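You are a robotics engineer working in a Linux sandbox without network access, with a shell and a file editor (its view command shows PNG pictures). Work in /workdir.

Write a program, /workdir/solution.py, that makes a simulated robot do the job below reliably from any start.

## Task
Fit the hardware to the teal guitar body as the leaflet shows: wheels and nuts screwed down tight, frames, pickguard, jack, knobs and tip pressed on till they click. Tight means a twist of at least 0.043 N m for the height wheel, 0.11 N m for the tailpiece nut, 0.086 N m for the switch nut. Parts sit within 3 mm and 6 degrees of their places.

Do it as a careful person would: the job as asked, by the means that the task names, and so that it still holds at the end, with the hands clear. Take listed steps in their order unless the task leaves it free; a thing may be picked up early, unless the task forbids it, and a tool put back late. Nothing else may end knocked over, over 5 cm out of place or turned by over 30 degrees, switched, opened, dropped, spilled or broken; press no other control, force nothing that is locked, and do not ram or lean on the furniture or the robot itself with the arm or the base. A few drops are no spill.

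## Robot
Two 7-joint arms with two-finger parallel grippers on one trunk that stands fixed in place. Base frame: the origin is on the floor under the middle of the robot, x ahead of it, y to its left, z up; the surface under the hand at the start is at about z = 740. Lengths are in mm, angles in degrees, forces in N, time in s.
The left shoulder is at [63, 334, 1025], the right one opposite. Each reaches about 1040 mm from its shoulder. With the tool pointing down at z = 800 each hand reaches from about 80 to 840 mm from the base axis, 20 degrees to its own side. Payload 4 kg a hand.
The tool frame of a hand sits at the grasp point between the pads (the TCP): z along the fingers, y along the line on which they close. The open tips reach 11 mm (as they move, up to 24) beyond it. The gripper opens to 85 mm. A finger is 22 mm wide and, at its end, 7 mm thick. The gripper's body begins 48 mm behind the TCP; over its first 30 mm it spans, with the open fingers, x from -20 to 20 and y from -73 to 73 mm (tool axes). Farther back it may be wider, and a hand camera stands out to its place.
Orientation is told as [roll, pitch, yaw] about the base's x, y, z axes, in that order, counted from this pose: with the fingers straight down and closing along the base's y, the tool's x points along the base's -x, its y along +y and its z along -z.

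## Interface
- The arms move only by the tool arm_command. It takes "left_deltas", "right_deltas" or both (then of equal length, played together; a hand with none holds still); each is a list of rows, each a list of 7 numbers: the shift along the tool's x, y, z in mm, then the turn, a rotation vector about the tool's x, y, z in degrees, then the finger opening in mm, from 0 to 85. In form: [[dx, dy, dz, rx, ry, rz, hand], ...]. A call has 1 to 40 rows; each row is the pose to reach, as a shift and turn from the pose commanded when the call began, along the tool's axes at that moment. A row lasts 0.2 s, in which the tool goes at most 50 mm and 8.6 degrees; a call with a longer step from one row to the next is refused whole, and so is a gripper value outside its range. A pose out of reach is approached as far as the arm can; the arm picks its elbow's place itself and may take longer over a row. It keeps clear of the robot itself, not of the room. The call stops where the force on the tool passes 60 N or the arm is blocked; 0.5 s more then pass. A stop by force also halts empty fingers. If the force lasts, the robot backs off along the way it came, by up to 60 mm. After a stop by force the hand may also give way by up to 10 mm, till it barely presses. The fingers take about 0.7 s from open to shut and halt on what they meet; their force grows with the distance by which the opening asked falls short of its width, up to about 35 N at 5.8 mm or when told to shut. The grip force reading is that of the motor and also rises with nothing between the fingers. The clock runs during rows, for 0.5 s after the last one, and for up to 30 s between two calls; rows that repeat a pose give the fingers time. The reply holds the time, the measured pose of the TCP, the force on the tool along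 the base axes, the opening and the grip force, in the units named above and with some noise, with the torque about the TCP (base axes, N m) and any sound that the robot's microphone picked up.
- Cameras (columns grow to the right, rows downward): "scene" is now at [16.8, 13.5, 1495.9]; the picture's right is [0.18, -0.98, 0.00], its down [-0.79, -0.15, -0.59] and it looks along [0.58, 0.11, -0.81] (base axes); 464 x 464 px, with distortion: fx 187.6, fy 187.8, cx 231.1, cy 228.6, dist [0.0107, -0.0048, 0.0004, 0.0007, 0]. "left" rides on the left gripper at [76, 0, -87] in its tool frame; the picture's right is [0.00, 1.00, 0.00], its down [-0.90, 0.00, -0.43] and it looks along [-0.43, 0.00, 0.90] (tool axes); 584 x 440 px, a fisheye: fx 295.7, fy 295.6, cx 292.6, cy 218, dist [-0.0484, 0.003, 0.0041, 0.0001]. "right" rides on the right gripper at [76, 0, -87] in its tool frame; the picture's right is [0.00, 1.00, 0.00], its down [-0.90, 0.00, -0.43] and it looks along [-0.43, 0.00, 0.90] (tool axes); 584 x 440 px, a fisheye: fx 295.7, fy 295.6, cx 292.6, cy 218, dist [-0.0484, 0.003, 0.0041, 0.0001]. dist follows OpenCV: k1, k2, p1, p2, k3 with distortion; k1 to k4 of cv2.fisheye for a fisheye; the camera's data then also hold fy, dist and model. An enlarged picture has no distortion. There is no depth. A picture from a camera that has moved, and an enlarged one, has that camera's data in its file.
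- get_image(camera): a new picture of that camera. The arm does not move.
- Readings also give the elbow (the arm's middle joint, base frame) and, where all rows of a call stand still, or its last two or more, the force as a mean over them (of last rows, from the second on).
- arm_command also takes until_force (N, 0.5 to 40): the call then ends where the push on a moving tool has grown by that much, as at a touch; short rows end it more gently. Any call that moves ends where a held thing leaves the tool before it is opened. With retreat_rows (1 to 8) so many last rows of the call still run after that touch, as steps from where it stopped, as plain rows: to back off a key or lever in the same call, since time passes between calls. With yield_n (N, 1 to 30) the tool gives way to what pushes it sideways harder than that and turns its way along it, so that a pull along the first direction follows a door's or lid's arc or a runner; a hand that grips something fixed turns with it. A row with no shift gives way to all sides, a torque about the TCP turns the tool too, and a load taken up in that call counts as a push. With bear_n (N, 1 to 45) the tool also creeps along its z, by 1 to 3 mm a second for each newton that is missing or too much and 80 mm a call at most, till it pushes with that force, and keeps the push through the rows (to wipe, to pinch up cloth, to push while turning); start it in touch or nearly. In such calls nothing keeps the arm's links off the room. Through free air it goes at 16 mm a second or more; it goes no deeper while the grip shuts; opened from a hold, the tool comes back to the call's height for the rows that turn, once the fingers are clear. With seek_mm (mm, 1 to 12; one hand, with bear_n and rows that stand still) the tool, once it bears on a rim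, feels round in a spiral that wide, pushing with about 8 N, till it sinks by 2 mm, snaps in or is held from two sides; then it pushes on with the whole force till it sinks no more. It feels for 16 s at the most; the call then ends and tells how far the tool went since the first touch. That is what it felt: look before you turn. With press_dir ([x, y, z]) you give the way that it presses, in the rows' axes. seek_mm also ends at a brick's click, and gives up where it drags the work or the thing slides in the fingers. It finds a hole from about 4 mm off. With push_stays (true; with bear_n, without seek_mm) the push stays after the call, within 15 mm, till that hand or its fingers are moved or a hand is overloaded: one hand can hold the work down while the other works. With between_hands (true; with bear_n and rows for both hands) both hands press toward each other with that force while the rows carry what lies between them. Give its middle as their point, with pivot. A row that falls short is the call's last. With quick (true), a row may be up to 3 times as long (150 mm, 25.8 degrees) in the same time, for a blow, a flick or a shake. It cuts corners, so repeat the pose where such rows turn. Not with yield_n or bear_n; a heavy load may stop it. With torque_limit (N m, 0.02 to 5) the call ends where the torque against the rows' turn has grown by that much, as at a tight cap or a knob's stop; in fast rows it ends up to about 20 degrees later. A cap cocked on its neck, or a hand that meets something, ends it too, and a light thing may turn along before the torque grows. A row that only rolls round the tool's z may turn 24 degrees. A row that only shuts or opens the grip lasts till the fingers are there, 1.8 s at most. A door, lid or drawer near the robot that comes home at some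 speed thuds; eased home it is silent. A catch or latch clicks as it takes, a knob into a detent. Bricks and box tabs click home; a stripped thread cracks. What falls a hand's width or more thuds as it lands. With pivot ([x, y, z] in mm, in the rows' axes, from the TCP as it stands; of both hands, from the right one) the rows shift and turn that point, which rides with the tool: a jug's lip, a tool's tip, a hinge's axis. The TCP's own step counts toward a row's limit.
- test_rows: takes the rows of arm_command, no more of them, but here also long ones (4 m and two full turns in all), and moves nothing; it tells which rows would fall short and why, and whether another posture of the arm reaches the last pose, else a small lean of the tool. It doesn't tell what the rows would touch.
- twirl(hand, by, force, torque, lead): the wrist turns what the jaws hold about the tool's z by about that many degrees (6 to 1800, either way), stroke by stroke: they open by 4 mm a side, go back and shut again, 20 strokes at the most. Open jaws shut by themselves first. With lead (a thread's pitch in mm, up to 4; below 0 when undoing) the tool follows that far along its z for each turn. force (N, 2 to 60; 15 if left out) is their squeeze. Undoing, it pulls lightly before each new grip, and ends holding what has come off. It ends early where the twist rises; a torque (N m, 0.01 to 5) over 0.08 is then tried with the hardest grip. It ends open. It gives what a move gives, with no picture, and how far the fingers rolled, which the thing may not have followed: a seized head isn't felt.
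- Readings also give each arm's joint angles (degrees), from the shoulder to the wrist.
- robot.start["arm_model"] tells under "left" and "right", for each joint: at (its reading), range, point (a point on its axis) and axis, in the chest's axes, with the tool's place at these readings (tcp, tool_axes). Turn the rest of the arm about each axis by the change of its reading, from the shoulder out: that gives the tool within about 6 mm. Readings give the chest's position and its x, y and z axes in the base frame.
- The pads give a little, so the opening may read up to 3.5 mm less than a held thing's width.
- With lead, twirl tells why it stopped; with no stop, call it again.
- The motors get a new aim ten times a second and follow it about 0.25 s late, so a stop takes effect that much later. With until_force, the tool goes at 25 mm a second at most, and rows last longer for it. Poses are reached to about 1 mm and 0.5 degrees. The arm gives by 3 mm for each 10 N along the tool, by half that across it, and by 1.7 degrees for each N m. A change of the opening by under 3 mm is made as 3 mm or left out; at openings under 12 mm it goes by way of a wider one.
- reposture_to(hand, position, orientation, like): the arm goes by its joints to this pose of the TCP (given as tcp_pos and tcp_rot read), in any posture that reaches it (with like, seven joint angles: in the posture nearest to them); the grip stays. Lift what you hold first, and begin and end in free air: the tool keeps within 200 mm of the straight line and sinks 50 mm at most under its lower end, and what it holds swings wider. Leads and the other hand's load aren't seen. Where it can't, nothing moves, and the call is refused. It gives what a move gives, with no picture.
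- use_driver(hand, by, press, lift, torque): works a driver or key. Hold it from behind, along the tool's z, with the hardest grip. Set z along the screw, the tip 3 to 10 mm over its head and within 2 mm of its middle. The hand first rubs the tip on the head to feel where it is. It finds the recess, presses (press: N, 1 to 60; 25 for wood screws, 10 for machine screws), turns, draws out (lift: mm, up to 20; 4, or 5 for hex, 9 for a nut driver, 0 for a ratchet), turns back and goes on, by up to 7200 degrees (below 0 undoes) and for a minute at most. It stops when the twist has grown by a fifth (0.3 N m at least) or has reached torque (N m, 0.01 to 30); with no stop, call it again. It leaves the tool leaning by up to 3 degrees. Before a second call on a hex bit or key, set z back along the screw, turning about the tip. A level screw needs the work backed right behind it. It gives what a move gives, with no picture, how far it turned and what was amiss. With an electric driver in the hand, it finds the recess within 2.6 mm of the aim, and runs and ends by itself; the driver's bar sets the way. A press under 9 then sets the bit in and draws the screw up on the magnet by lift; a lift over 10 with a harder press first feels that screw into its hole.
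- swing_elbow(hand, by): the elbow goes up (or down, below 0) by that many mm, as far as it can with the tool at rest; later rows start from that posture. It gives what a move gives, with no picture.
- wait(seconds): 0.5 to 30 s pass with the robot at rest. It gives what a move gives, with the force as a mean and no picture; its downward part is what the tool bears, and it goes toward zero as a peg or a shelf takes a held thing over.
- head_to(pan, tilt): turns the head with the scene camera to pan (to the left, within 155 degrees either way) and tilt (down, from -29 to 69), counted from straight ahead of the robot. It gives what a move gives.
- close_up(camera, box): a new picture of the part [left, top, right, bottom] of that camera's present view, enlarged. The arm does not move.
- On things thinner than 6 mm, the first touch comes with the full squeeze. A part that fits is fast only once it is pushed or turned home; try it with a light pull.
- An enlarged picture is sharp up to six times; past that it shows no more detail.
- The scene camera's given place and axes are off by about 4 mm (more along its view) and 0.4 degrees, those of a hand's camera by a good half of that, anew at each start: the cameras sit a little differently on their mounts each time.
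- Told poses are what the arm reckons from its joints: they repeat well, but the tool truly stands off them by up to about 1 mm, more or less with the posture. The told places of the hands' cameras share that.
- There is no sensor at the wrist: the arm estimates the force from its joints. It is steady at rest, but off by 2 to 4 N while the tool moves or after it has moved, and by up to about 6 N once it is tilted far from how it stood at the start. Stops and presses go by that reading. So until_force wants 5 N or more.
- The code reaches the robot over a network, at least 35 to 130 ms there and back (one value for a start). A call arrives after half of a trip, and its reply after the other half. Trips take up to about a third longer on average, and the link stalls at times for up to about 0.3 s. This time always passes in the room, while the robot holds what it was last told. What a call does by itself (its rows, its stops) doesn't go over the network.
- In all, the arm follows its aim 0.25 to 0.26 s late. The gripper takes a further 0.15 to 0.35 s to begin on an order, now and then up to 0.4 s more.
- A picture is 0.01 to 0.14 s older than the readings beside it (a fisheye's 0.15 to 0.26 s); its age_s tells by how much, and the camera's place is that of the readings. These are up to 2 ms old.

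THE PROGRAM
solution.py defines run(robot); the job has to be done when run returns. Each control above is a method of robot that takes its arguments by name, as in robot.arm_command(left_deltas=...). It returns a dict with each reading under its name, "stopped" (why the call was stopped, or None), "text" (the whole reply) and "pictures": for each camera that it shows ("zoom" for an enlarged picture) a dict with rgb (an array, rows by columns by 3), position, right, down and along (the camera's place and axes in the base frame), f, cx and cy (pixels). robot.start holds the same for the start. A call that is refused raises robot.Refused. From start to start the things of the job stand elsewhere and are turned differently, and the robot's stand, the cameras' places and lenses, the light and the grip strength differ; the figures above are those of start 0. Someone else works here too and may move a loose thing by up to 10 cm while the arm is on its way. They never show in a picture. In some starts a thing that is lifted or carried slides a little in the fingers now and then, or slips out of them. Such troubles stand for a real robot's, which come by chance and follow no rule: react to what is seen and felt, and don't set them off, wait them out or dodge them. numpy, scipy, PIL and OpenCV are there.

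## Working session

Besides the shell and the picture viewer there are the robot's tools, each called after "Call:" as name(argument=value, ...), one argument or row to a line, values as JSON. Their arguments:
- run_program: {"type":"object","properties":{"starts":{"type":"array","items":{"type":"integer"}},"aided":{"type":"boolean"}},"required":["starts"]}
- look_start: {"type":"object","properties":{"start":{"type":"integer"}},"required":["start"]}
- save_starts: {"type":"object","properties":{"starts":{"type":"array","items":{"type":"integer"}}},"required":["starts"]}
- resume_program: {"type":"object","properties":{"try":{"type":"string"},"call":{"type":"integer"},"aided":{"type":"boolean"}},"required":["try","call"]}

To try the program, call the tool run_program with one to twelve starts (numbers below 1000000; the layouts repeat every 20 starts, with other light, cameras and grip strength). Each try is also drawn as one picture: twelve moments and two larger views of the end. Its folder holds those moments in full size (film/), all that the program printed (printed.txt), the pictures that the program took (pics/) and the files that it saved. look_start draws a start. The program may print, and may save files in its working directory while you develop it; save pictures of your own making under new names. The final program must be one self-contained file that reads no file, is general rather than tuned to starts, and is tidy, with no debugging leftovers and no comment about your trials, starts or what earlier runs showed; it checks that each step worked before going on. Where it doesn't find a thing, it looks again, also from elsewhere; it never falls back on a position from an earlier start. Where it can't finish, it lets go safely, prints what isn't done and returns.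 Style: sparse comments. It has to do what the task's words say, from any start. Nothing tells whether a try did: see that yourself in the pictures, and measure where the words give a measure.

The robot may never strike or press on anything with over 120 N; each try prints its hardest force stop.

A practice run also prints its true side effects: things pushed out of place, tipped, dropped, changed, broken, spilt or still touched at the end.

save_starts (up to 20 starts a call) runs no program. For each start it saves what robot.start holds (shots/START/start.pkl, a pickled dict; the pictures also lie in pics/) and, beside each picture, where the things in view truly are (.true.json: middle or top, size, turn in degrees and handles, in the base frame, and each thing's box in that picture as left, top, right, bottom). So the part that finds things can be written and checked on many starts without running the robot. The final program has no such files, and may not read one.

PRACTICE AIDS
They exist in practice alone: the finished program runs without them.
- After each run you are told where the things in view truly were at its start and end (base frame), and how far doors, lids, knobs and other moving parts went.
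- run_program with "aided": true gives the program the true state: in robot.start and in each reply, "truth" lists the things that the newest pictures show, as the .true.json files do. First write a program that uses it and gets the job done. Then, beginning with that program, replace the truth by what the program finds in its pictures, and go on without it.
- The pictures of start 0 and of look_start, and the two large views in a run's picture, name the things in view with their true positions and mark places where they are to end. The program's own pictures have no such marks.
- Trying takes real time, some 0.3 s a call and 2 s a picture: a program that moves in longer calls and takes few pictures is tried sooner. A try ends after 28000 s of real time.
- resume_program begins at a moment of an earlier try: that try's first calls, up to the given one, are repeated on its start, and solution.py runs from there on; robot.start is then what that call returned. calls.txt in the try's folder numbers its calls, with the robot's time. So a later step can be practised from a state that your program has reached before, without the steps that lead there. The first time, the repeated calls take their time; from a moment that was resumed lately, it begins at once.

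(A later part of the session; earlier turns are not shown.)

```bash
cd /workdir; ls; ls dev; wc dev/p*.py
```

```text
__pycache__
dev
pics
runs
shots
solution.py
start0
M_left.pkl
M_right.pkl
ba.py
ba2.py
base.py
bodies.pkl
bodyfind.py
cal0.pkl
cl.sh
dbg.py
dims.py
e1.py
e2.py
e3.py
e4.py
e5.py
e6.py
e7.py
e8.py
ed.py
fake.py
hook.py
lg.sh
mk.sh
p1_vision.py
p2_models.py
p3_arm.py
p4_bench.py
p5_job.py
rec.py
rz.py
t.py
t2.py
t3.py
truth0.pkl
vw.py
x1.py
  351  1891 16069 dev/p1_vision.py
  209  1417 10243 dev/p2_models.py
  194  1080  9456 dev/p3_arm.py
  178  1085  9705 dev/p4_bench.py
  405  2269 20620 dev/p5_job.py
 1337  7742 66093 total
```

```bash
cd /workdir; cat dev/lg.sh; dev/lg.sh 019_start0 | tail -80
```

```text
#!/bin/sh
# lg.sh run  : condensed log
grep -v "^  #\|EXAM\|calibrate\|^> scout" /workdir/runs/$1/log.txt | sed -n '/> complete/,$p' | sed 's/  */ /g;s/\[ /[/g;s/ \]/]/g' | cut -c1-${2:-140}
 LOCAL [-0.04 -0.2 0.] [0. -0. 0.]
 LOOK 378 sight_load other:0.82 other:0.81 fit 0.82 [559.39 81.19 857.31] [-0.14 -0. -165.]
 HELD [-0.21 -0.04 -25.17] [-0.11 0.23 120.13]
 LOOK 384 sight_site other:0.59 fit 0.30 [597.43 82.39 786.8] [0. -0. -0.03]
 LOCAL [-0.27 -0.2 0.] [0. -0. 0.]
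 LOOK 387 sight_load other:0.82 other:0.81 fit 0.80 [560.91 83.11 857.11] [-0.16 0.15 -165.1]
 HELD [-0.23 -0.06 -25.15] [-0.12 0.24 120.13]
!! insert Setback('the height wheel did not slide into its place')
> recover [714s]
> insert left height wheel@(-37.0, 0.0) [715s]
 LOOK 394 sight_site other:0.58 fit 0.30 [597.57 82.19 786.89] [0. 0. 0.01]
 LOCAL [-0.12 -0.18 0.] [0. -0. 0.]
 LOOK 397 sight_load other:0.82 other:0.81 fit 0.83 [559.91 82.79 856.91] [0.05 -0.27 -165.1]
 HELD [-0.23 -0.05 -25.14] [-0.11 0.26 120.13]
 LOOK 403 sight_site other:0.54 fit 0.31 [597.67 82.15 786.99] [0. -0. 0.09]
 LOCAL [-0.13 -0.14 0.] [0. -0. 0.]
 LOOK 406 sight_load other:0.82 other:0.81 fit 0.80 [560.81 82.2 856.91] [-0.1 -0.29 -165.1]
 HELD [-0.24 -0.05 -25.13] [-0.12 0.27 120.13]
 LOOK 412 sight_site other:0.58 fit 0.25 [597.38 82.51 786.83] [0. 0. -0.02]
 LOCAL [-0.19 -0.01 0.] [-0. 0. 0.]
 LOOK 415 sight_load other:0.82 other:0.81 fit 0.81 [559.42 82.1 856.71] [0.36 -0.38 -164.8]
 HELD [-0.26 -0.05 -25.12] [-0.11 0.29 120.14]
 LOOK 421 sight_site other:0.59 fit 0.26 [597.44 82.31 786.79] [0.01 0. 0.02]
 LOCAL [-0.3 -0.26 0.] [0. 0. 0.]
 LOOK 424 sight_load other:0.82 other:0.81 fit 0.79 [561.01 82.19 856.71] [-0.39 -0.18 -165.3]
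 HELD [-0.28 -0.05 -25.1] [-0.1 0.31 120.14]
 LOOK 430 sight_site other:0.52 fit 0.29 [597.78 82.04 786.89] [0. -0. -0.02]
 LOCAL [-0.17 -0.26 0.] [0. -0. -0.]
 LOOK 433 sight_load other:0.82 other:0.81 fit 0.81 [560.6 83.3 856.91] [0.2 -0.25 -164.8]
 HELD [-0.28 -0.05 -25.09] [-0.1 0.33 120.14]
 LOOK 439 sight_site other:0.58 fit 0.28 [597.69 82.79 786.91] [0. -0. 0.02]
 LOCAL [-0.2 0.27 -0.] [0. 0. 0.]
 LOOK 442 sight_load other:0.81 other:0.81 fit 0.77 [560.02 81.3 856.41] [0.2 -0.25 -165.29]
 HELD [-0.31 -0.05 -25.08] [-0.09 0.35 120.15]
 LOOK 448 sight_site other:0.58 fit 0.27 [597.7 82.91 786.91] [0. 0. 0.05]
 LOCAL [-0.2 0.33 0.] [-0. 0. 0.]
 LOOK 451 sight_load other:0.82 other:0.81 fit 0.78 [559.78 83.79 857.11] [-0.07 -0.58 -165.29]
 HELD [-0.29 -0.05 -25.07] [-0.1 0.36 120.16]
 LOOK 457 sight_site other:0.55 fit 0.28 [597.66 81.79 786.95] [0. -0. -0.03]
 LOCAL [-0.06 -0.18 0.] [-0. 0. 0.]
 LOOK 460 sight_load other:0.82 other:0.81 fit 0.81 [561.31 81.3 856.61] [-0.23 -0.31 -164.7]
 HELD [-0.3 -0.05 -25.05] [-0.09 0.38 120.16]
 LOOK 466 sight_site other:0.58 fit 0.27 [597.69 82.23 786.92] [0. -0. 0.07]
 LOCAL [-0.23 0.07 0.] [0. -0. 0.]
 LOOK 469 sight_load other:0.82 other:0.81 fit 0.79 [559.51 81.41 857.01] [-0.25 -0.31 -165.2]
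 HELD [-0.32 -0.07 -25.04] [-0.09 0.39 120.16]
 LOOK 475 sight_site other:0.56 fit 0.28 [597.61 82.14 786.91] [0. -0. 0.03]
 LOCAL [-0.02 -0.21 0.] [-0. 0. 0.]
 LOOK 478 sight_load other:0.82 other:0.81 fit 0.82 [561.3 83.08 856.91] [-0.15 0.14 -164.8]
 HELD [-0.32 -0.05 -25.03] [-0.08 0.41 120.17]
!! insert Setback('the height wheel did not slide into its place')
> recover [855s]
Traceback (most recent call last):
 File "solution.py", line 1456, in run
 MAIN(JOB); log('END OK')
 ~~~~^^^^^
 File "solution.py", line 1459, in MAIN
 def MAIN(job): job.work()
 ~~~~~~~~^^
 File "solution.py", line 1331, in work
 self.complete(site)
 ~~~~~~~~~~~~~^^^^^^
 File "solution.py", line 1414, in w
 try: r=f(self,*a,**k)
 ~^^^^^^^^^^^^^
 File "solution.py", line 1325, in complete
 raise trouble
 File "solution.py", line 1321, in complete
 return self.fit_part(site)
 ~~~~~~~~~~~~~^^^^^^
 File "solution.py", line 1300, in fit_part
 spot = self.insert(arm, site)
 File "solution.py", line 1414, in w
 try: r=f(self,*a,**k)
 ~^^^^^^^^^^^^^
 File "solution.py", line 1218, in insert
 raise Setback(f"the {site.kind.name} did not slide into its place")
<run_path>.Setback: the height wheel did not slide into its place

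real 856.1711721420288 fitted 1 missing ['height wheel']
```

```bash
cd /workdir; cat dev/p1_vision.py dev/p2_models.py
```

```text
"""Fits the hardware to the teal guitar body, step by step as the leaflet shows."""
import functools
import itertools
import re

import cv2
import numpy as np
from scipy.spatial.transform import Rotation

# ---------------------------------------------------------------- geometry

FLIP = np.diag([-1.0, 1.0, -1.0])
UP = np.array([0.0, 0.0, 1.0])


def turn(vector):
    return Rotation.from_rotvec(vector, degrees=True).as_matrix()


def turn_of(matrix):
    return Rotation.from_matrix(matrix[:3, :3]).as_rotvec(degrees=True)


def pose(place=(0, 0, 0), yaw=0.0, axes=None):
    result = np.eye(4)
    result[:3, :3] = turn([0, 0, yaw]) if axes is None else axes
    result[:3, 3] = place
    return result


def inverse(frame):
    return pose(-frame[:3, :3].T @ frame[:3, 3], axes=frame[:3, :3].T)


def carry(frame, points):
    return np.asarray(points, float) @ frame[:3, :3].T + frame[:3, 3]


def raised(frame, by):
    return pose([0, 0, by]) @ frame


def yaw_of(frame):
    return np.degrees(np.arctan2(frame[1, 0] - frame[0, 1], frame[0, 0] + frame[1, 1]))


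def tilt_of(frame):
    return np.degrees(np.arccos(np.clip(frame[2, 2], -1, 1)))


def wrap(angle, period=360.0):
    return (angle + period / 2) % period - period / 2


def norm(vectors):
    return np.linalg.norm(vectors, axis=-1)


def unit(vectors):
    return vectors / (norm(vectors)[..., None] + 1e-12)


def heading(angle):
    return np.stack([np.cos(np.radians(angle)), np.sin(np.radians(angle))], -1)


def at_height(points, z):
    points = np.asarray(points, float)
    return np.concatenate([points, np.full_like(points[..., :1], z)], -1)


def circle(radius, at=(0, 0)):
    return radius * heading(np.arange(0, 360, 7.5)) + at


def oblong(length, width, radius=0.0, at=(0, 0)):
    corners = np.array([[1, 1], [-1, 1], [-1, -1], [1, -1]]) * [length / 2 - radius, width / 2 - radius]
    if not radius:
        return corners + at
    return np.vstack([c + radius * heading(90 * i + np.linspace(1, 89, 8)) for i, c in enumerate(corners)]) + at


def depth_in(outline, point):
    return cv2.pointPolygonTest(np.float32(outline), (float(point[0]), float(point[1])), True)


def grid(xs, ys):
    return np.array([(x, y) for x in xs for y in ys], float)


def spread(outline, gap):
    """Points along an outline and all over its inside."""
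    inner = grid(*map(np.arange, outline.min(0), outline.max(0), (gap, gap)))
    sides = [np.linspace(a, b, int(norm(b - a) / gap) + 1, False) for a, b in zip(outline, np.roll(outline, -1, 0))]
    return np.vstack([*sides, inner[[depth_in(outline, point) > 0 for point in inner]]])


class Shape:
    """Edges to look for, and the convex blocks that may hide edges."""

    def __init__(self):
        self.points, self.tangents = np.zeros((0, 3)), np.zeros((0, 3))
        self.blocks, self.barrels = [], []

    def add(self, points, tangents):
        self.points = np.vstack([self.points, points])
        self.tangents = np.vstack([self.tangents, np.broadcast_to(tangents, np.shape(points))])
        return self

    def line(self, a, b, count):
        return self.add(np.linspace(a, b, count), unit(np.subtract(b, a)))

    def rim(self, outline, z):
        sides = np.roll(outline, -1, 0) - outline
        ends = np.cumsum(norm(sides))
        count = int(np.clip(5 * np.sqrt(ends[-1]), 8, 160))
        along = (np.arange(count) + 0.5) * ends[-1] / count
        i = np.searchsorted(ends, along)
        points = outline[i] + sides[i] - unit(sides[i]) * (ends[i] - along)[:, None]
        return self.add(at_height(points, z), at_height(unit(sides[i]), 0))

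    def block(self, outline, bottom, top):
        outline = outline[::max(1, len(outline) // 16)] if len(outline) > 32 else outline
        normals = unit(np.roll(outline, -1, 0) - outline) @ [[0, -1], [1, 0]]
        planes = np.vstack([at_height(normals, 0), UP, -UP])
        limits = np.r_[(normals * outline).sum(1), top, -bottom] - 0.1
        corners = np.vstack([at_height(outline, bottom), at_height(outline, top)])
        self.blocks.append((planes, limits, corners))
        return self

    def slab(self, outline, bottom, top):
        return self.block(outline, bottom, top).rim(outline, bottom).rim(outline, top)

    def drum(self, radius, bottom, top, at=(0, 0)):
        if top - bottom > 3:
            self.barrels.append((np.array([[*at, bottom], [*at, top]], float), radius))
        return self.slab(circle(radius, at), bottom, top)

    def join(self, other, frame):
        axes, place = frame[:3, :3], frame[:3, 3]
        self.blocks += [(planes @ axes.T, limits + planes @ axes.T @ place, carry(frame, corners))
                        for planes, limits, corners in other.blocks]
        self.barrels += [(carry(frame, ends), radius) for ends, radius in other.barrels]
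        return self.add(carry(frame, other.points), other.tangents @ axes.T)

    def only(self, wanted):
        shape, keep = Shape(), [wanted(point) for point in self.points]
        shape.blocks, shape.barrels = self.blocks, [barrel for barrel in self.barrels if wanted(barrel[0][0])]
        return shape.add(self.points[keep], self.tangents[keep])

    def hides(self, points, eye):
        hidden = np.zeros(len(points), bool)
        rays = unit(eye - points)
        for planes, limits, corners in self.blocks:
            middle = corners.mean(0)
            near = np.flatnonzero(norm(np.cross(middle - points, rays)) < norm(corners - middle).max())
            rate = rays[near] @ planes.T
            crossing = (limits - points[near] @ planes.T) / np.where(abs(rate) < 1e-9, 1e-9, rate)
            enter = np.where(rate <= -1e-9, crossing, 0).max(1, initial=0)
            leave = np.where(rate > -1e-9, crossing, np.inf).min(1, initial=np.inf)
            hidden[near] |= (enter < leave) & (enter < norm(eye - points[near]))
        return hidden

    def edges(self, eye):
        points, tangents = [self.points], [self.tangents]
        for (foot, top), radius in self.barrels:
            axis = unit(top - foot)
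            aside = np.cross(axis, eye - foot)
            if norm(aside) > 3 * radius:
                count, near = int(1.2 * norm(top - foot) * norm(aside) / norm(eye - foot)), radius / norm(aside)
                for side in (-1, 1):
                    out = radius * (side * np.sqrt(1 - near ** 2) * unit(aside) + near * np.cross(unit(aside), axis))
                    points.append(np.linspace(foot + axis + out, top - axis + out, count))
                    tangents.append(np.tile(axis, (count, 1)))
        points, tangents = np.vstack(points), np.vstack(tangents)
        seen = ~self.hides(points, eye)
        return points[seen], tangents[seen]

    def corners(self):
        return np.vstack([block[2] for block in self.blocks])

    def skin(self):
        tops = [block[2][len(block[2]) // 2:] for block in self.blocks]
        return np.vstack([self.corners(), *(at_height(spread(top[:, :2], 5), top[0, 2]) for top in tops)])


# ---------------------------------------------------------------- pictures

def project(picture, camera, points):
    local = carry(inverse(camera), points)
    if picture.get("model") == "fisheye":
        off = norm(local[..., :2]) + 1e-9
        angle = np.arctan2(off, local[..., 2])
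        bent = angle * np.polyval([*picture["dist"][::-1], 1], angle ** 2)
        flat = local[..., :2] * (bent / off)[..., None]
    else:
        flat = local[..., :2] / np.maximum(local[..., 2:], 1e-3)
    return flat * [picture["f"], picture.get("fy", picture["f"])] + [picture["cx"], picture["cy"]]


def told_camera(picture):
    return pose(picture["position"], axes=np.array([picture[k] for k in ("right", "down", "along")]).T)


def patch(middle, half):
    return at_height(oblong(*np.broadcast_to(half, 2) * 2, 0, middle[:2]), middle[2])


def enlarge(robot, name, lens, camera, points):
    size = np.array(lens["rgb"].shape[1::-1])
    spots = project(lens, camera, points).clip(0, size)
    half = min(max(np.ptp(spots, axis=0).max() / 2, 44), size[1] / 2)
    middle = np.clip((spots.min(0) + spots.max(0)) / 2, half, size - half)
    box = [int(edge) for edge in (*(middle - half), *(middle + half))]
    return robot.close_up(camera=name, box=box)["pictures"]["zoom"]


class Plan:
    """A picture redrawn on a level plane: rows run along x, columns along y."""

    def __init__(self, picture, camera, middle, half, grain, blockers=()):
        self.eye, self.z, self.grain, self.blockers = camera[:3, 3], middle[2], float(grain), list(blockers)
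        self.origin = np.subtract(middle[:2], half)
        rows, columns = (np.broadcast_to(half, 2) * 2 / grain).astype(int)
        rgb = picture["rgb"]
        shrink = norm(np.diff(project(picture, camera, [middle, np.add(middle, [0, grain, 0])]), axis=0))[0]
        if shrink > 1.3:
            rgb = cv2.GaussianBlur(rgb, (0, 0), min(0.4 * shrink, 5))
        cells = np.moveaxis(np.mgrid[:rows, :columns], 0, -1)
        source = project(picture, camera, self.spot(cells)).clip(-9, 9999).astype(np.float32)
        self.rgb = cv2.remap(rgb, source, None, cv2.INTER_LINEAR, borderMode=cv2.BORDER_REPLICATE)
        self.valid = ((source > 2) & (source < np.array(rgb.shape[1::-1]) - 3)).all(-1)
        level = np.log(self.rgb.astype(np.float32) + 14)
        mix = np.float32([[0.33, 0.34, 0.33], [1.2, -1.2, 0], [0, 1.0, -1.0]])
        self.tone = cv2.GaussianBlur(cv2.transform(level, mix), (0, 0), 0.9)
        self.slopes = [cv2.Sobel(self.tone, -1, *order, scale=0.125) for order in ((0, 1), (1, 0))]
        self.maps = {}

    def spot(self, cells, z=None):
        points = at_height(self.origin + np.asarray(cells) * self.grain, self.z)
        return points if z is None else self.eye + (points - self.eye) * (z - self.eye[2]) / (self.z - self.eye[2])

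    def cell(self, points):
        rays = points - self.eye
        return (self.eye[:2] + rays[..., :2] * (self.z - self.eye[2]) / rays[..., 2:] - self.origin) / self.grain

    def sample(self, image, cells):
        return cv2.remap(image, np.float32(cells[..., ::-1]), None, cv2.INTER_LINEAR)

    def shows(self, points):
        cells = self.cell(points).round().astype(int)
        seen = ((cells >= 2) & (cells < np.array(self.valid.shape) - 2)).all(1)
        seen[seen] = self.valid[tuple(cells[seen].T)]
        for shape, frame in self.blockers:
            back = inverse(frame)
            seen &= ~shape.hides(carry(back, points), carry(back, self.eye))
        return seen

    def edges(self, shape, frame):
        points, tangents = shape.edges(carry(inverse(frame), self.eye))
        seen = self.shows(carry(frame, points))
        return points[seen], tangents[seen]

    def normals(self, frame, points, tangents):
        cells = self.cell(carry(frame, points))
        return cells, unit(self.cell(carry(frame, points + 0.1 * tangents)) - cells) @ [[0, -1], [1, 0]]

    def edge_maps(self, stride, pad):
        if (stride, pad) not in self.maps:
            a, b = self.slopes
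            aa, ab, bb = (cv2.blur((p * q).sum(-1), (3, 3)) for p, q in ((a, a), (a, b), (b, b)))
            across = [np.sqrt(abs(c * c * aa + 2 * c * s * ab + s * s * bb))
                      for c, s in np.float32(heading(np.arange(8) * 22.5))]
            floor = 1.5 * np.median(across[0][self.valid]) if self.valid.any() else 0
            kernel = np.ones((stride | 1, stride | 1), np.uint8)
            sharp = [np.maximum(across[k] - 0.7 * across[k - 4] - floor, 0) * self.valid for k in range(8)]
            self.maps[stride, pad] = np.array([np.pad(cv2.dilate(e / (e + 0.025), kernel), pad) for e in sharp])
        return self.maps[stride, pad]

    def scan(self, shape, frames, reach, step):
        """The (score, frame) pairs that match best among the frames, each shifted level by up to reach."""
        stride = max(1, round(step / self.grain))
        count = int(np.ceil(reach / self.grain / stride))
        pad = count * stride
        maps = self.edge_maps(stride, pad)
        totals, heights = np.zeros((len(frames), 2 * count + 1, 2 * count + 1), np.float32), np.full(len(frames), self.z)
        for n, frame in enumerate(frames):
            points, tangents = self.edges(shape, frame)
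            if len(points) >= 12:
                cells, normals = self.normals(frame, points, tangents)
                ways = np.round(np.arctan2(normals[:, 1], normals[:, 0]) * 8 / np.pi).astype(int) % 8
                for way, (i, j) in zip(ways.tolist(), cells.round().astype(int).tolist()):
                    totals[n] += maps[way, i:i + 2 * pad + 1:stride, j:j + 2 * pad + 1:stride]
                totals[n] /= len(points) + 3
                heights[n] = carry(frame, points)[:, 2].mean()
        best, found = totals.max(0), []
        peaks = np.argwhere(best >= cv2.dilate(best, np.ones((7, 7), np.uint8)))
        for i, j in peaks[np.argsort(-best[tuple(peaks.T)])[:3]]:
            n = totals[:, i, j].argmax()
            scale = stride * self.grain * (self.eye[2] - heights[n]) / (self.eye[2] - self.z)
            found.append((float(best[i, j]), pose([(i - count) * scale, (j - count) * scale, 0]) @ frames[n]))
        return found

    def nearest_edges(self, cells, normals, span):
        span = max(span / self.grain, 2.0)
        offsets = np.arange(-np.ceil(span) - 1, np.ceil(span) + 1.1, 0.5)
        across = 0
        for aside in (-1.5, 0, 1.5):
            line = (cells + aside * normals[:, ::-1] * [1, -1])[:, None] + offsets[:, None] * normals[:, None]
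            across = across + sum(self.sample(self.slopes[k], line) * normals[:, k, None, None] for k in (0, 1)) / 3
        strength = norm(across)
        before, here, after = strength[:, :-2], strength[:, 1:-1], strength[:, 2:]
        clear = here ** 2 / (here ** 2 + 0.02 ** 2)
        merit = clear * here ** 0.3 * (here > before) * (here >= after) * np.exp(-(offsets[1:-1] / span) ** 2)
        pick = (np.arange(len(cells)), merit.argmax(1))
        bend = np.minimum(before[pick] - 2 * here[pick] + after[pick], -1e-9)
        found = offsets[1:-1][pick[1]] + np.clip(0.25 * (before[pick] - after[pick]) / bend, -0.5, 0.5)
        return found * self.grain, clear[pick] * (merit[pick] > 0)


def fit(sights, frame, slack, spans=(1.5, 1.0, 0.6, 0.4, 0.3), about=(0, 0, 0), prior=None):
    """Moves the frame till the edges of each (plan, shape) lie on the picture's; gives (frame, support)."""
    pivot, unpivot = pose(about), pose(-np.array(about, float))
    prior = frame if prior is None else prior
    stiffness = np.diag(1 / np.maximum(slack, 1e-4) ** 2)
    edges = [(plan, *plan.edges(shape, frame)) for plan, shape in sights]
    edges = [edge for edge in edges if len(edge[1])]
    if sum(len(edge[1]) for edge in edges) < 10:
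        return frame, 0.0
    for span in spans:
        rows, gaps, weights = [], [], []
        for plan, points, tangents in edges:
            cells, normals = plan.normals(frame, points, tangents)
            gap, weight = plan.nearest_edges(cells, normals, span)
            rate = np.stack([((plan.cell(carry(frame, points + 0.1 * axis)) - cells) * normals).sum(1)
                             for axis in np.eye(3)], 1) * 10 * plan.grain
            rows.append(np.hstack([rate, np.radians(np.cross(points - about, rate))]))
            gaps.append(gap)
            weights.append(weight)
        rows, gaps, weights = np.vstack(rows), np.concatenate(gaps), np.concatenate(weights)
        strayed = unpivot @ inverse(prior) @ frame @ pivot
        strayed = np.r_[strayed[:3, 3], turn_of(strayed)]
        change = np.zeros(6)
        scale = max(0.4 * span, 0.6 * edges[0][0].grain)
        for _ in range(5):
            trust = weights / (1 + ((gaps - rows @ change) / scale) ** 2) ** 2 / 0.4 ** 2
            change = np.linalg.solve(rows.T * trust @ rows + stiffness, rows.T @ (trust * gaps) - stiffness @ strayed)
        frame = frame @ pivot @ pose(change[:3], axes=turn(change[3:])) @ unpivot
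    return frame, float(np.mean(weights * (abs(gaps - rows @ change) < 2 * scale)))


# ---------------------------------------------------------------- the kit
# A part's frame sits at the middle of its foot, x along its length. The body's frame sits on its
# top face between the bridge posts, y toward the tail. A hand's frame has z up and the camera behind.

TABLE = 740.0
BODY_HEIGHT = 47.0
OUTLINE = np.array([
    (-114, 169), (-134, 153), (-143, 139), (-151, 117), (-154, 91), (-154, 53), (-150, 22), (-125, -57),
    (-124, -89), (-127, -155), (-125, -174), (-120, -188), (-112, -198), (-105, -200), (-69, -190),
    (-49, -190), (-42, -196), (-37, -208), (-30, -215), (28, -216), (43, -207), (63, -207), (102, -227),
    (114, -226), (126, -211), (131, -188), (127, -137), (116, -81), (116, -54), (122, -27), (148, 43),
    (152, 74), (148, 113), (137, 139), (126, 153), (106, 168), (75, 181), (52, 185), (20, 187),
    (-54, 185), (-89, 179)], float)
GUARD_OUTLINE = np.array([(59.7, 11.7), (48.4, 25.1), (20.1, 28.1), (-36.2, 21.6), (-57.4, 10.4), (-64.2, -7),
                          (-60, -26.8), (61.7, -26.8)])
POSTS = [(-37, 0), (37, 0)]
STUDS = [(-41, 50), (41, 50)]
SHAFTS = [(-103, 9.5 + 44 * k) for k in range(4)]
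CAVITIES = [(0, -50), (0, -136)]
GUARD_PINS = [(-78, -67), (-78, -142)]
JACK_HOLE = (75, 128)
SWITCH = (88, -147)
HOLLOWS = [*(oblong(69, 37, 0, at) for at in CAVITIES), oblong(56, 50, 0, (0, -193)), circle(7, JACK_HOLE)]
MAT = oblong(350, 468, 0, (0, -16))
LEAFLET_BASE = oblong(193, 420, 0, (96.5, 0))
LEAFLET_SLOPE = pose([0, 0, 8], axes=turn([0, -60, 0]))
GAPE = 12.0  # how much wider than a part the fingers open
DETOUR = 16.0  # the cost of having to set a part down and take it anew


def body_shape():
    shape = Shape().rim(circle(7.15, JACK_HOLE), 0)
    for spots, collar, shoulder, bevel, radius, top, taper in (
            (POSTS, 6, 2, 0.5, 2, 25, 1.5), (STUDS, 8, 3, 0.5, 4, 19, 1.5),
            (GUARD_PINS, 6, 6, 0.4, 2, 11, 1), ([SWITCH], 6, 10, 0.9, 2, 24, 1)):
        for at in spots:
            shape.drum(collar, 0, shoulder - 1.3 * bevel, at).rim(circle(collar - bevel, at), shoulder)
            shape.drum(radius, shoulder, top - taper, at).rim(circle(radius - 1, at), top)
    for at in SHAFTS:
        shape.drum(3, 0, 13, at).rim(circle(2, at), 14)
    for at in CAVITIES:
        shape.rim(oblong(69.1, 37.1, 0, at), 0)
    for side in (-28, 28):
        shape.line([side, -170, 0], [side, -208, 0], 14)
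    return shape.line([-25, -168, 0], [25, -168, 0], 18)


def leaflet_shape():
    sheet = Shape().rim(oblong(297, 420, 0, (148.5, 0)), 0)
    for x in (93.5, 180, 266):
        sheet.line([x, -195, 0], [x, 195, 0], 30)
    for y in (-99, 0, 99):
        sheet.line([10, y, 0], [262, y, 0], 24)
    return Shape().join(sheet, LEAFLET_SLOPE)


def tailpiece_shape():
    shape = Shape().slab(oblong(103.6, 19.8, 9.9), 0, 4.8).block(oblong(58, 17.5, 2), 4.8, 14.5)
    for x in (-41, 41):
        shape.rim(circle(4.4, (x, 0)), 4.9)
    return shape.rim(oblong(58.6, 17.6, 2), 14)


def bridge_shape():
    shape = Shape().slab(oblong(88, 14.6, 7.3), 0, 9.7)
    for x in (-37, 37):
        shape.rim(circle(2.5, (x, 0)), 9.9)
    for k in range(6):
        saddle = oblong(8.2, 2.4, 0, ((k - 2.5) * 10.3, 0))
        shape.block(saddle, 9.7, 13.5).rim(saddle, 13.5)
    return shape


def pickup_shape():
    shape = Shape().slab(oblong(65.6, 35.4, 3), 0, 1.5)
    for y in (-9, 9):
        coil = oblong(68, 17.6, 8.8, (0, y))
        shape.block(coil, 1.5, 25).rim(coil, 24.9)
        for k in range(6):
            shape.rim(circle(2.2, ((k - 2.5) * 10.2, y)), 25.3)
    return shape


def frame_shape():
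    shape = Shape()
    for z in (0, 7.7):
        shape.rim(oblong(89, 45.7, 3), z).rim(oblong(69.8, 37.4), z)
    for side in (-1, 1):
        shape.block(oblong(87, 4.2, 0, (0, side * 20.8)), 0, 7.7).block(oblong(9.6, 44, 0, (side * 39.7, 0)), 0, 7.7)
    return shape


def holed(outline, thickness, radius, holes):
    shape = Shape().slab(outline, 0, thickness)
    for x in holes:
        shape.rim(circle(radius, (x, 0)), thickness)
    return shape


def tip_depth(opening):
    return 24.1 - 57 * (1 - np.sqrt(1 - ((opening - 12) / 114) ** 2))


def gripper_shape(opening):
    shape, tip = Shape(), -tip_depth(opening)
    for side in (-1, 1):
        pad, seam, back = (side * (opening / 2 + out) for out in (0, 1.55, 6.6))
        shape.line([-11, seam, tip + 3.3], [-11, back - side, tip + 3.3], 16)
        shape.line([-11, seam, tip + 37.2], [-11, back - side, tip + 37.2], 8)
        shape.line([-11, back, tip + 5], [-11, back, tip + 35], 16)
        shape.line([-11, seam, tip + 5], [-11, seam, tip + 35], 16)
        shape.line([10.9, pad, tip + 5], [10.9, pad, tip + 25], 12)
        shape.line([-7, pad, tip], [7, pad, tip], 10)
        shape.block(oblong(22, 7, 0, (0, pad + side * 3.5)), tip, tip + 38)
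        shape.block(oblong(16, 15, 0, (0, pad + side * 7.5)), tip + 6, tip + 38)
        shape.block(oblong(40, 30, 0, (0, pad + side * 15)), tip + 36, 50)
    return shape.block(oblong(36, 140), 52, 80)


class Kind:
    def __init__(self, name, shape, width, height, period, grip, stand=0.0, holds=(), tint=None, match=0.55, thumbs=0,
                 ledge=1.0):
        self.name, self.shape, self.width, self.height = name, shape, width, height
        self.period = period  # the turn after which it looks the same, 0 if round
        self.grip = grip  # height of the fingertips over its foot
        self.ledge = ledge - stand  # the fingertips' corners stay above this
        self.stand = stand  # height of the stand that it comes on
        self.holds = holds or [(0, 0, width)]  # place along it, turn of the hand, width
        self.tint = tint or (lambda light, red, yellow: True)
        self.match = match  # the least score of its edges in a close look
        self.thumbs = thumbs  # the opening of the fingers that press it
        self.skin = shape.skin()
        self.radius = norm(self.skin[:, :2]).max()
        self.hull = cv2.convexHull(np.float32(self.skin[:, :2]))[:, 0].astype(float)
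        self.outline = shape.only(lambda point: not period or depth_in(self.hull, point) < 2)
        self.grain = max(0.1, (self.radius + 12) / 260)

    @functools.cache
    def grasps(self):
        """Ways to hold it as (cost, hand frame, width), the upright ones first."""
        found = []
        for along, yaw, width in self.holds:
            for spin, pitch, roll in itertools.product(range(0, 360, 180 if self.period else 15), range(-39, 40, 3),
                                                       range(-9, 10, 3) if self.period else [0]):
                droop = np.sin(np.radians([abs(pitch), abs(roll)])) @ [11, width / 2 + 7]
                tips = pose([along, 0, max(self.grip, self.ledge + droop)], yaw + spin)
                hand = tips @ pose(axes=turn([roll, 0, 0]) @ turn([0, pitch, 0])) @ pose([0, 0, tip_depth(width)])
                found.append((abs(pitch) + abs(roll) * (3 if self.stand else 25) + yaw / 15, hand, width))
        return sorted(found, key=lambda grasp: grasp[0])


class Site:
    """Where a part goes. Its foot passes the height entry, slides on to caught and ends at seat."""

    def __init__(self, kind, at, entry, caught, seat, yaw=0, clicks=False, pitch=0.0, twist=0.0, squeeze=0.0):
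        self.kind, self.at, self.yaw = kind, at, yaw
        self.entry, self.caught, self.seat = entry, caught, seat
        self.clicks, self.pitch, self.twist, self.squeeze = clicks, pitch, twist, squeeze

    def frame(self, height):
        return pose([*self.at, height], self.yaw)


BODY_SKIN = np.vstack([at_height(spread(OUTLINE, 8), 0), body_shape().skin()])
LEAFLET_SKIN = np.array([(x, y, min(10 + 1.74 * x, 268)) for x, y in spread(LEAFLET_BASE, 12)])


def chrome(light, red, yellow):
    return yellow < 0.55


TAILPIECE = Kind("tailpiece", tailpiece_shape(), 20, 16, 180, 1.5, match=0.45)
BRIDGE = Kind("bridge", bridge_shape(), 15, 14, 180, 2, match=0.47)
PICKUP = Kind("pickup", pickup_shape(), 36, 25.5, 180, 15, holds=[(0, 0, 36), (0, 90, 68)])
FRAME = Kind("pickup frame", frame_shape(), 46, 8, 180, 2, holds=[(0, 0, 46), (-39.7, 90, 10), (39.7, 90, 10)],
             match=0.5, thumbs=39)
PLATE = Kind("control plate", holed(oblong(166, 32, 16), 2, 3.3, (-66, -22, 22, 66)), 32, 2, 180, -2, 12)
GUARD = Kind("pickguard", holed(GUARD_OUTLINE, 2.8, 2.3, (-37.5, 37.5)), 54, 3, 360, -3, 12, [(10, 0, 55)],
             thumbs=12)
RING = Kind("switch ring", holed(circle(16.6), 1.8, 6.4, [0]), 33, 2, 0, -2, 12)
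WHEEL = Kind("height wheel", Shape().drum(8.4, 0, 7.8).rim(circle(2.3), 8), 17, 8, 0, 1.5, match=0.58)
NUT = Kind("tailpiece nut", Shape().drum(8.85, 0, 10).drum(7.1, 12.9, 13), 18, 14, 0, 3, tint=chrome, match=0.48)
KNOB = Kind("knob", Shape().drum(9.4, 0, 15).block(circle(5), 15, 18.5), 19, 19, 0, 4,
            tint=lambda light, red, yellow: yellow > 0.55)
SWITCH_NUT = Kind("switch nut", Shape().drum(9.35, 0, 7.8).rim(circle(6.3), 8), 19, 8, 0, 1.5, tint=chrome, match=0.5)
TIP = Kind("switch tip", Shape().drum(5.5, 0, 14).rim(circle(4), 17).block(circle(4), 14, 17), 11, 18, 0, 5,
           tint=lambda light, red, yellow: red > 0.52 and yellow > 0.6, match=0.5)
JACK = Kind("jack", Shape().drum(6.8, 0, 11).drum(12.3, 11, 13).drum(7.8, 13, 21.6).rim(circle(3.3), 21.6),
            16, 22, 0, 15, tint=chrome, match=0.5, ledge=13.3)

STEPS = [
    Site(TAILPIECE, (0, 50), 19, 3, 3),
    *(Site(WHEEL, at, 25, 4.2, 2, pitch=0.7, twist=0.043, squeeze=5) for at in POSTS),
    Site(BRIDGE, (0, 0), 25, 10, 10),
    *(Site(NUT, at, 19, 16.5, 8.5, pitch=1.25, twist=0.11, squeeze=8) for at in STUDS),
    Site(PICKUP, CAVITIES[0], 0, -12, -12),
    Site(PICKUP, CAVITIES[1], 0, -12, -12),
    Site(GUARD, np.mean(GUARD_PINS, 0), 11, 7.5, 6, yaw=90, clicks=True),
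    *(Site(FRAME, at, 13.5, 1.6, 0, clicks=True) for at in CAVITIES),
    Site(JACK, JACK_HOLE, 0, -9, -11, clicks=True),
    Site(PLATE, np.mean(SHAFTS, 0), 14, 3, 0, yaw=90),
    *(Site(KNOB, at, 14, 4.2, 3, clicks=True) for at in SHAFTS),
    Site(RING, SWITCH, 24, 3, 0),
    Site(SWITCH_NUT, SWITCH, 24, 7.8, 2, pitch=1.0, twist=0.086, squeeze=8),
    Site(TIP, SWITCH, 24, 14, 12, clicks=True),
]
KINDS = list(dict.fromkeys(site.kind for site in STEPS))
```

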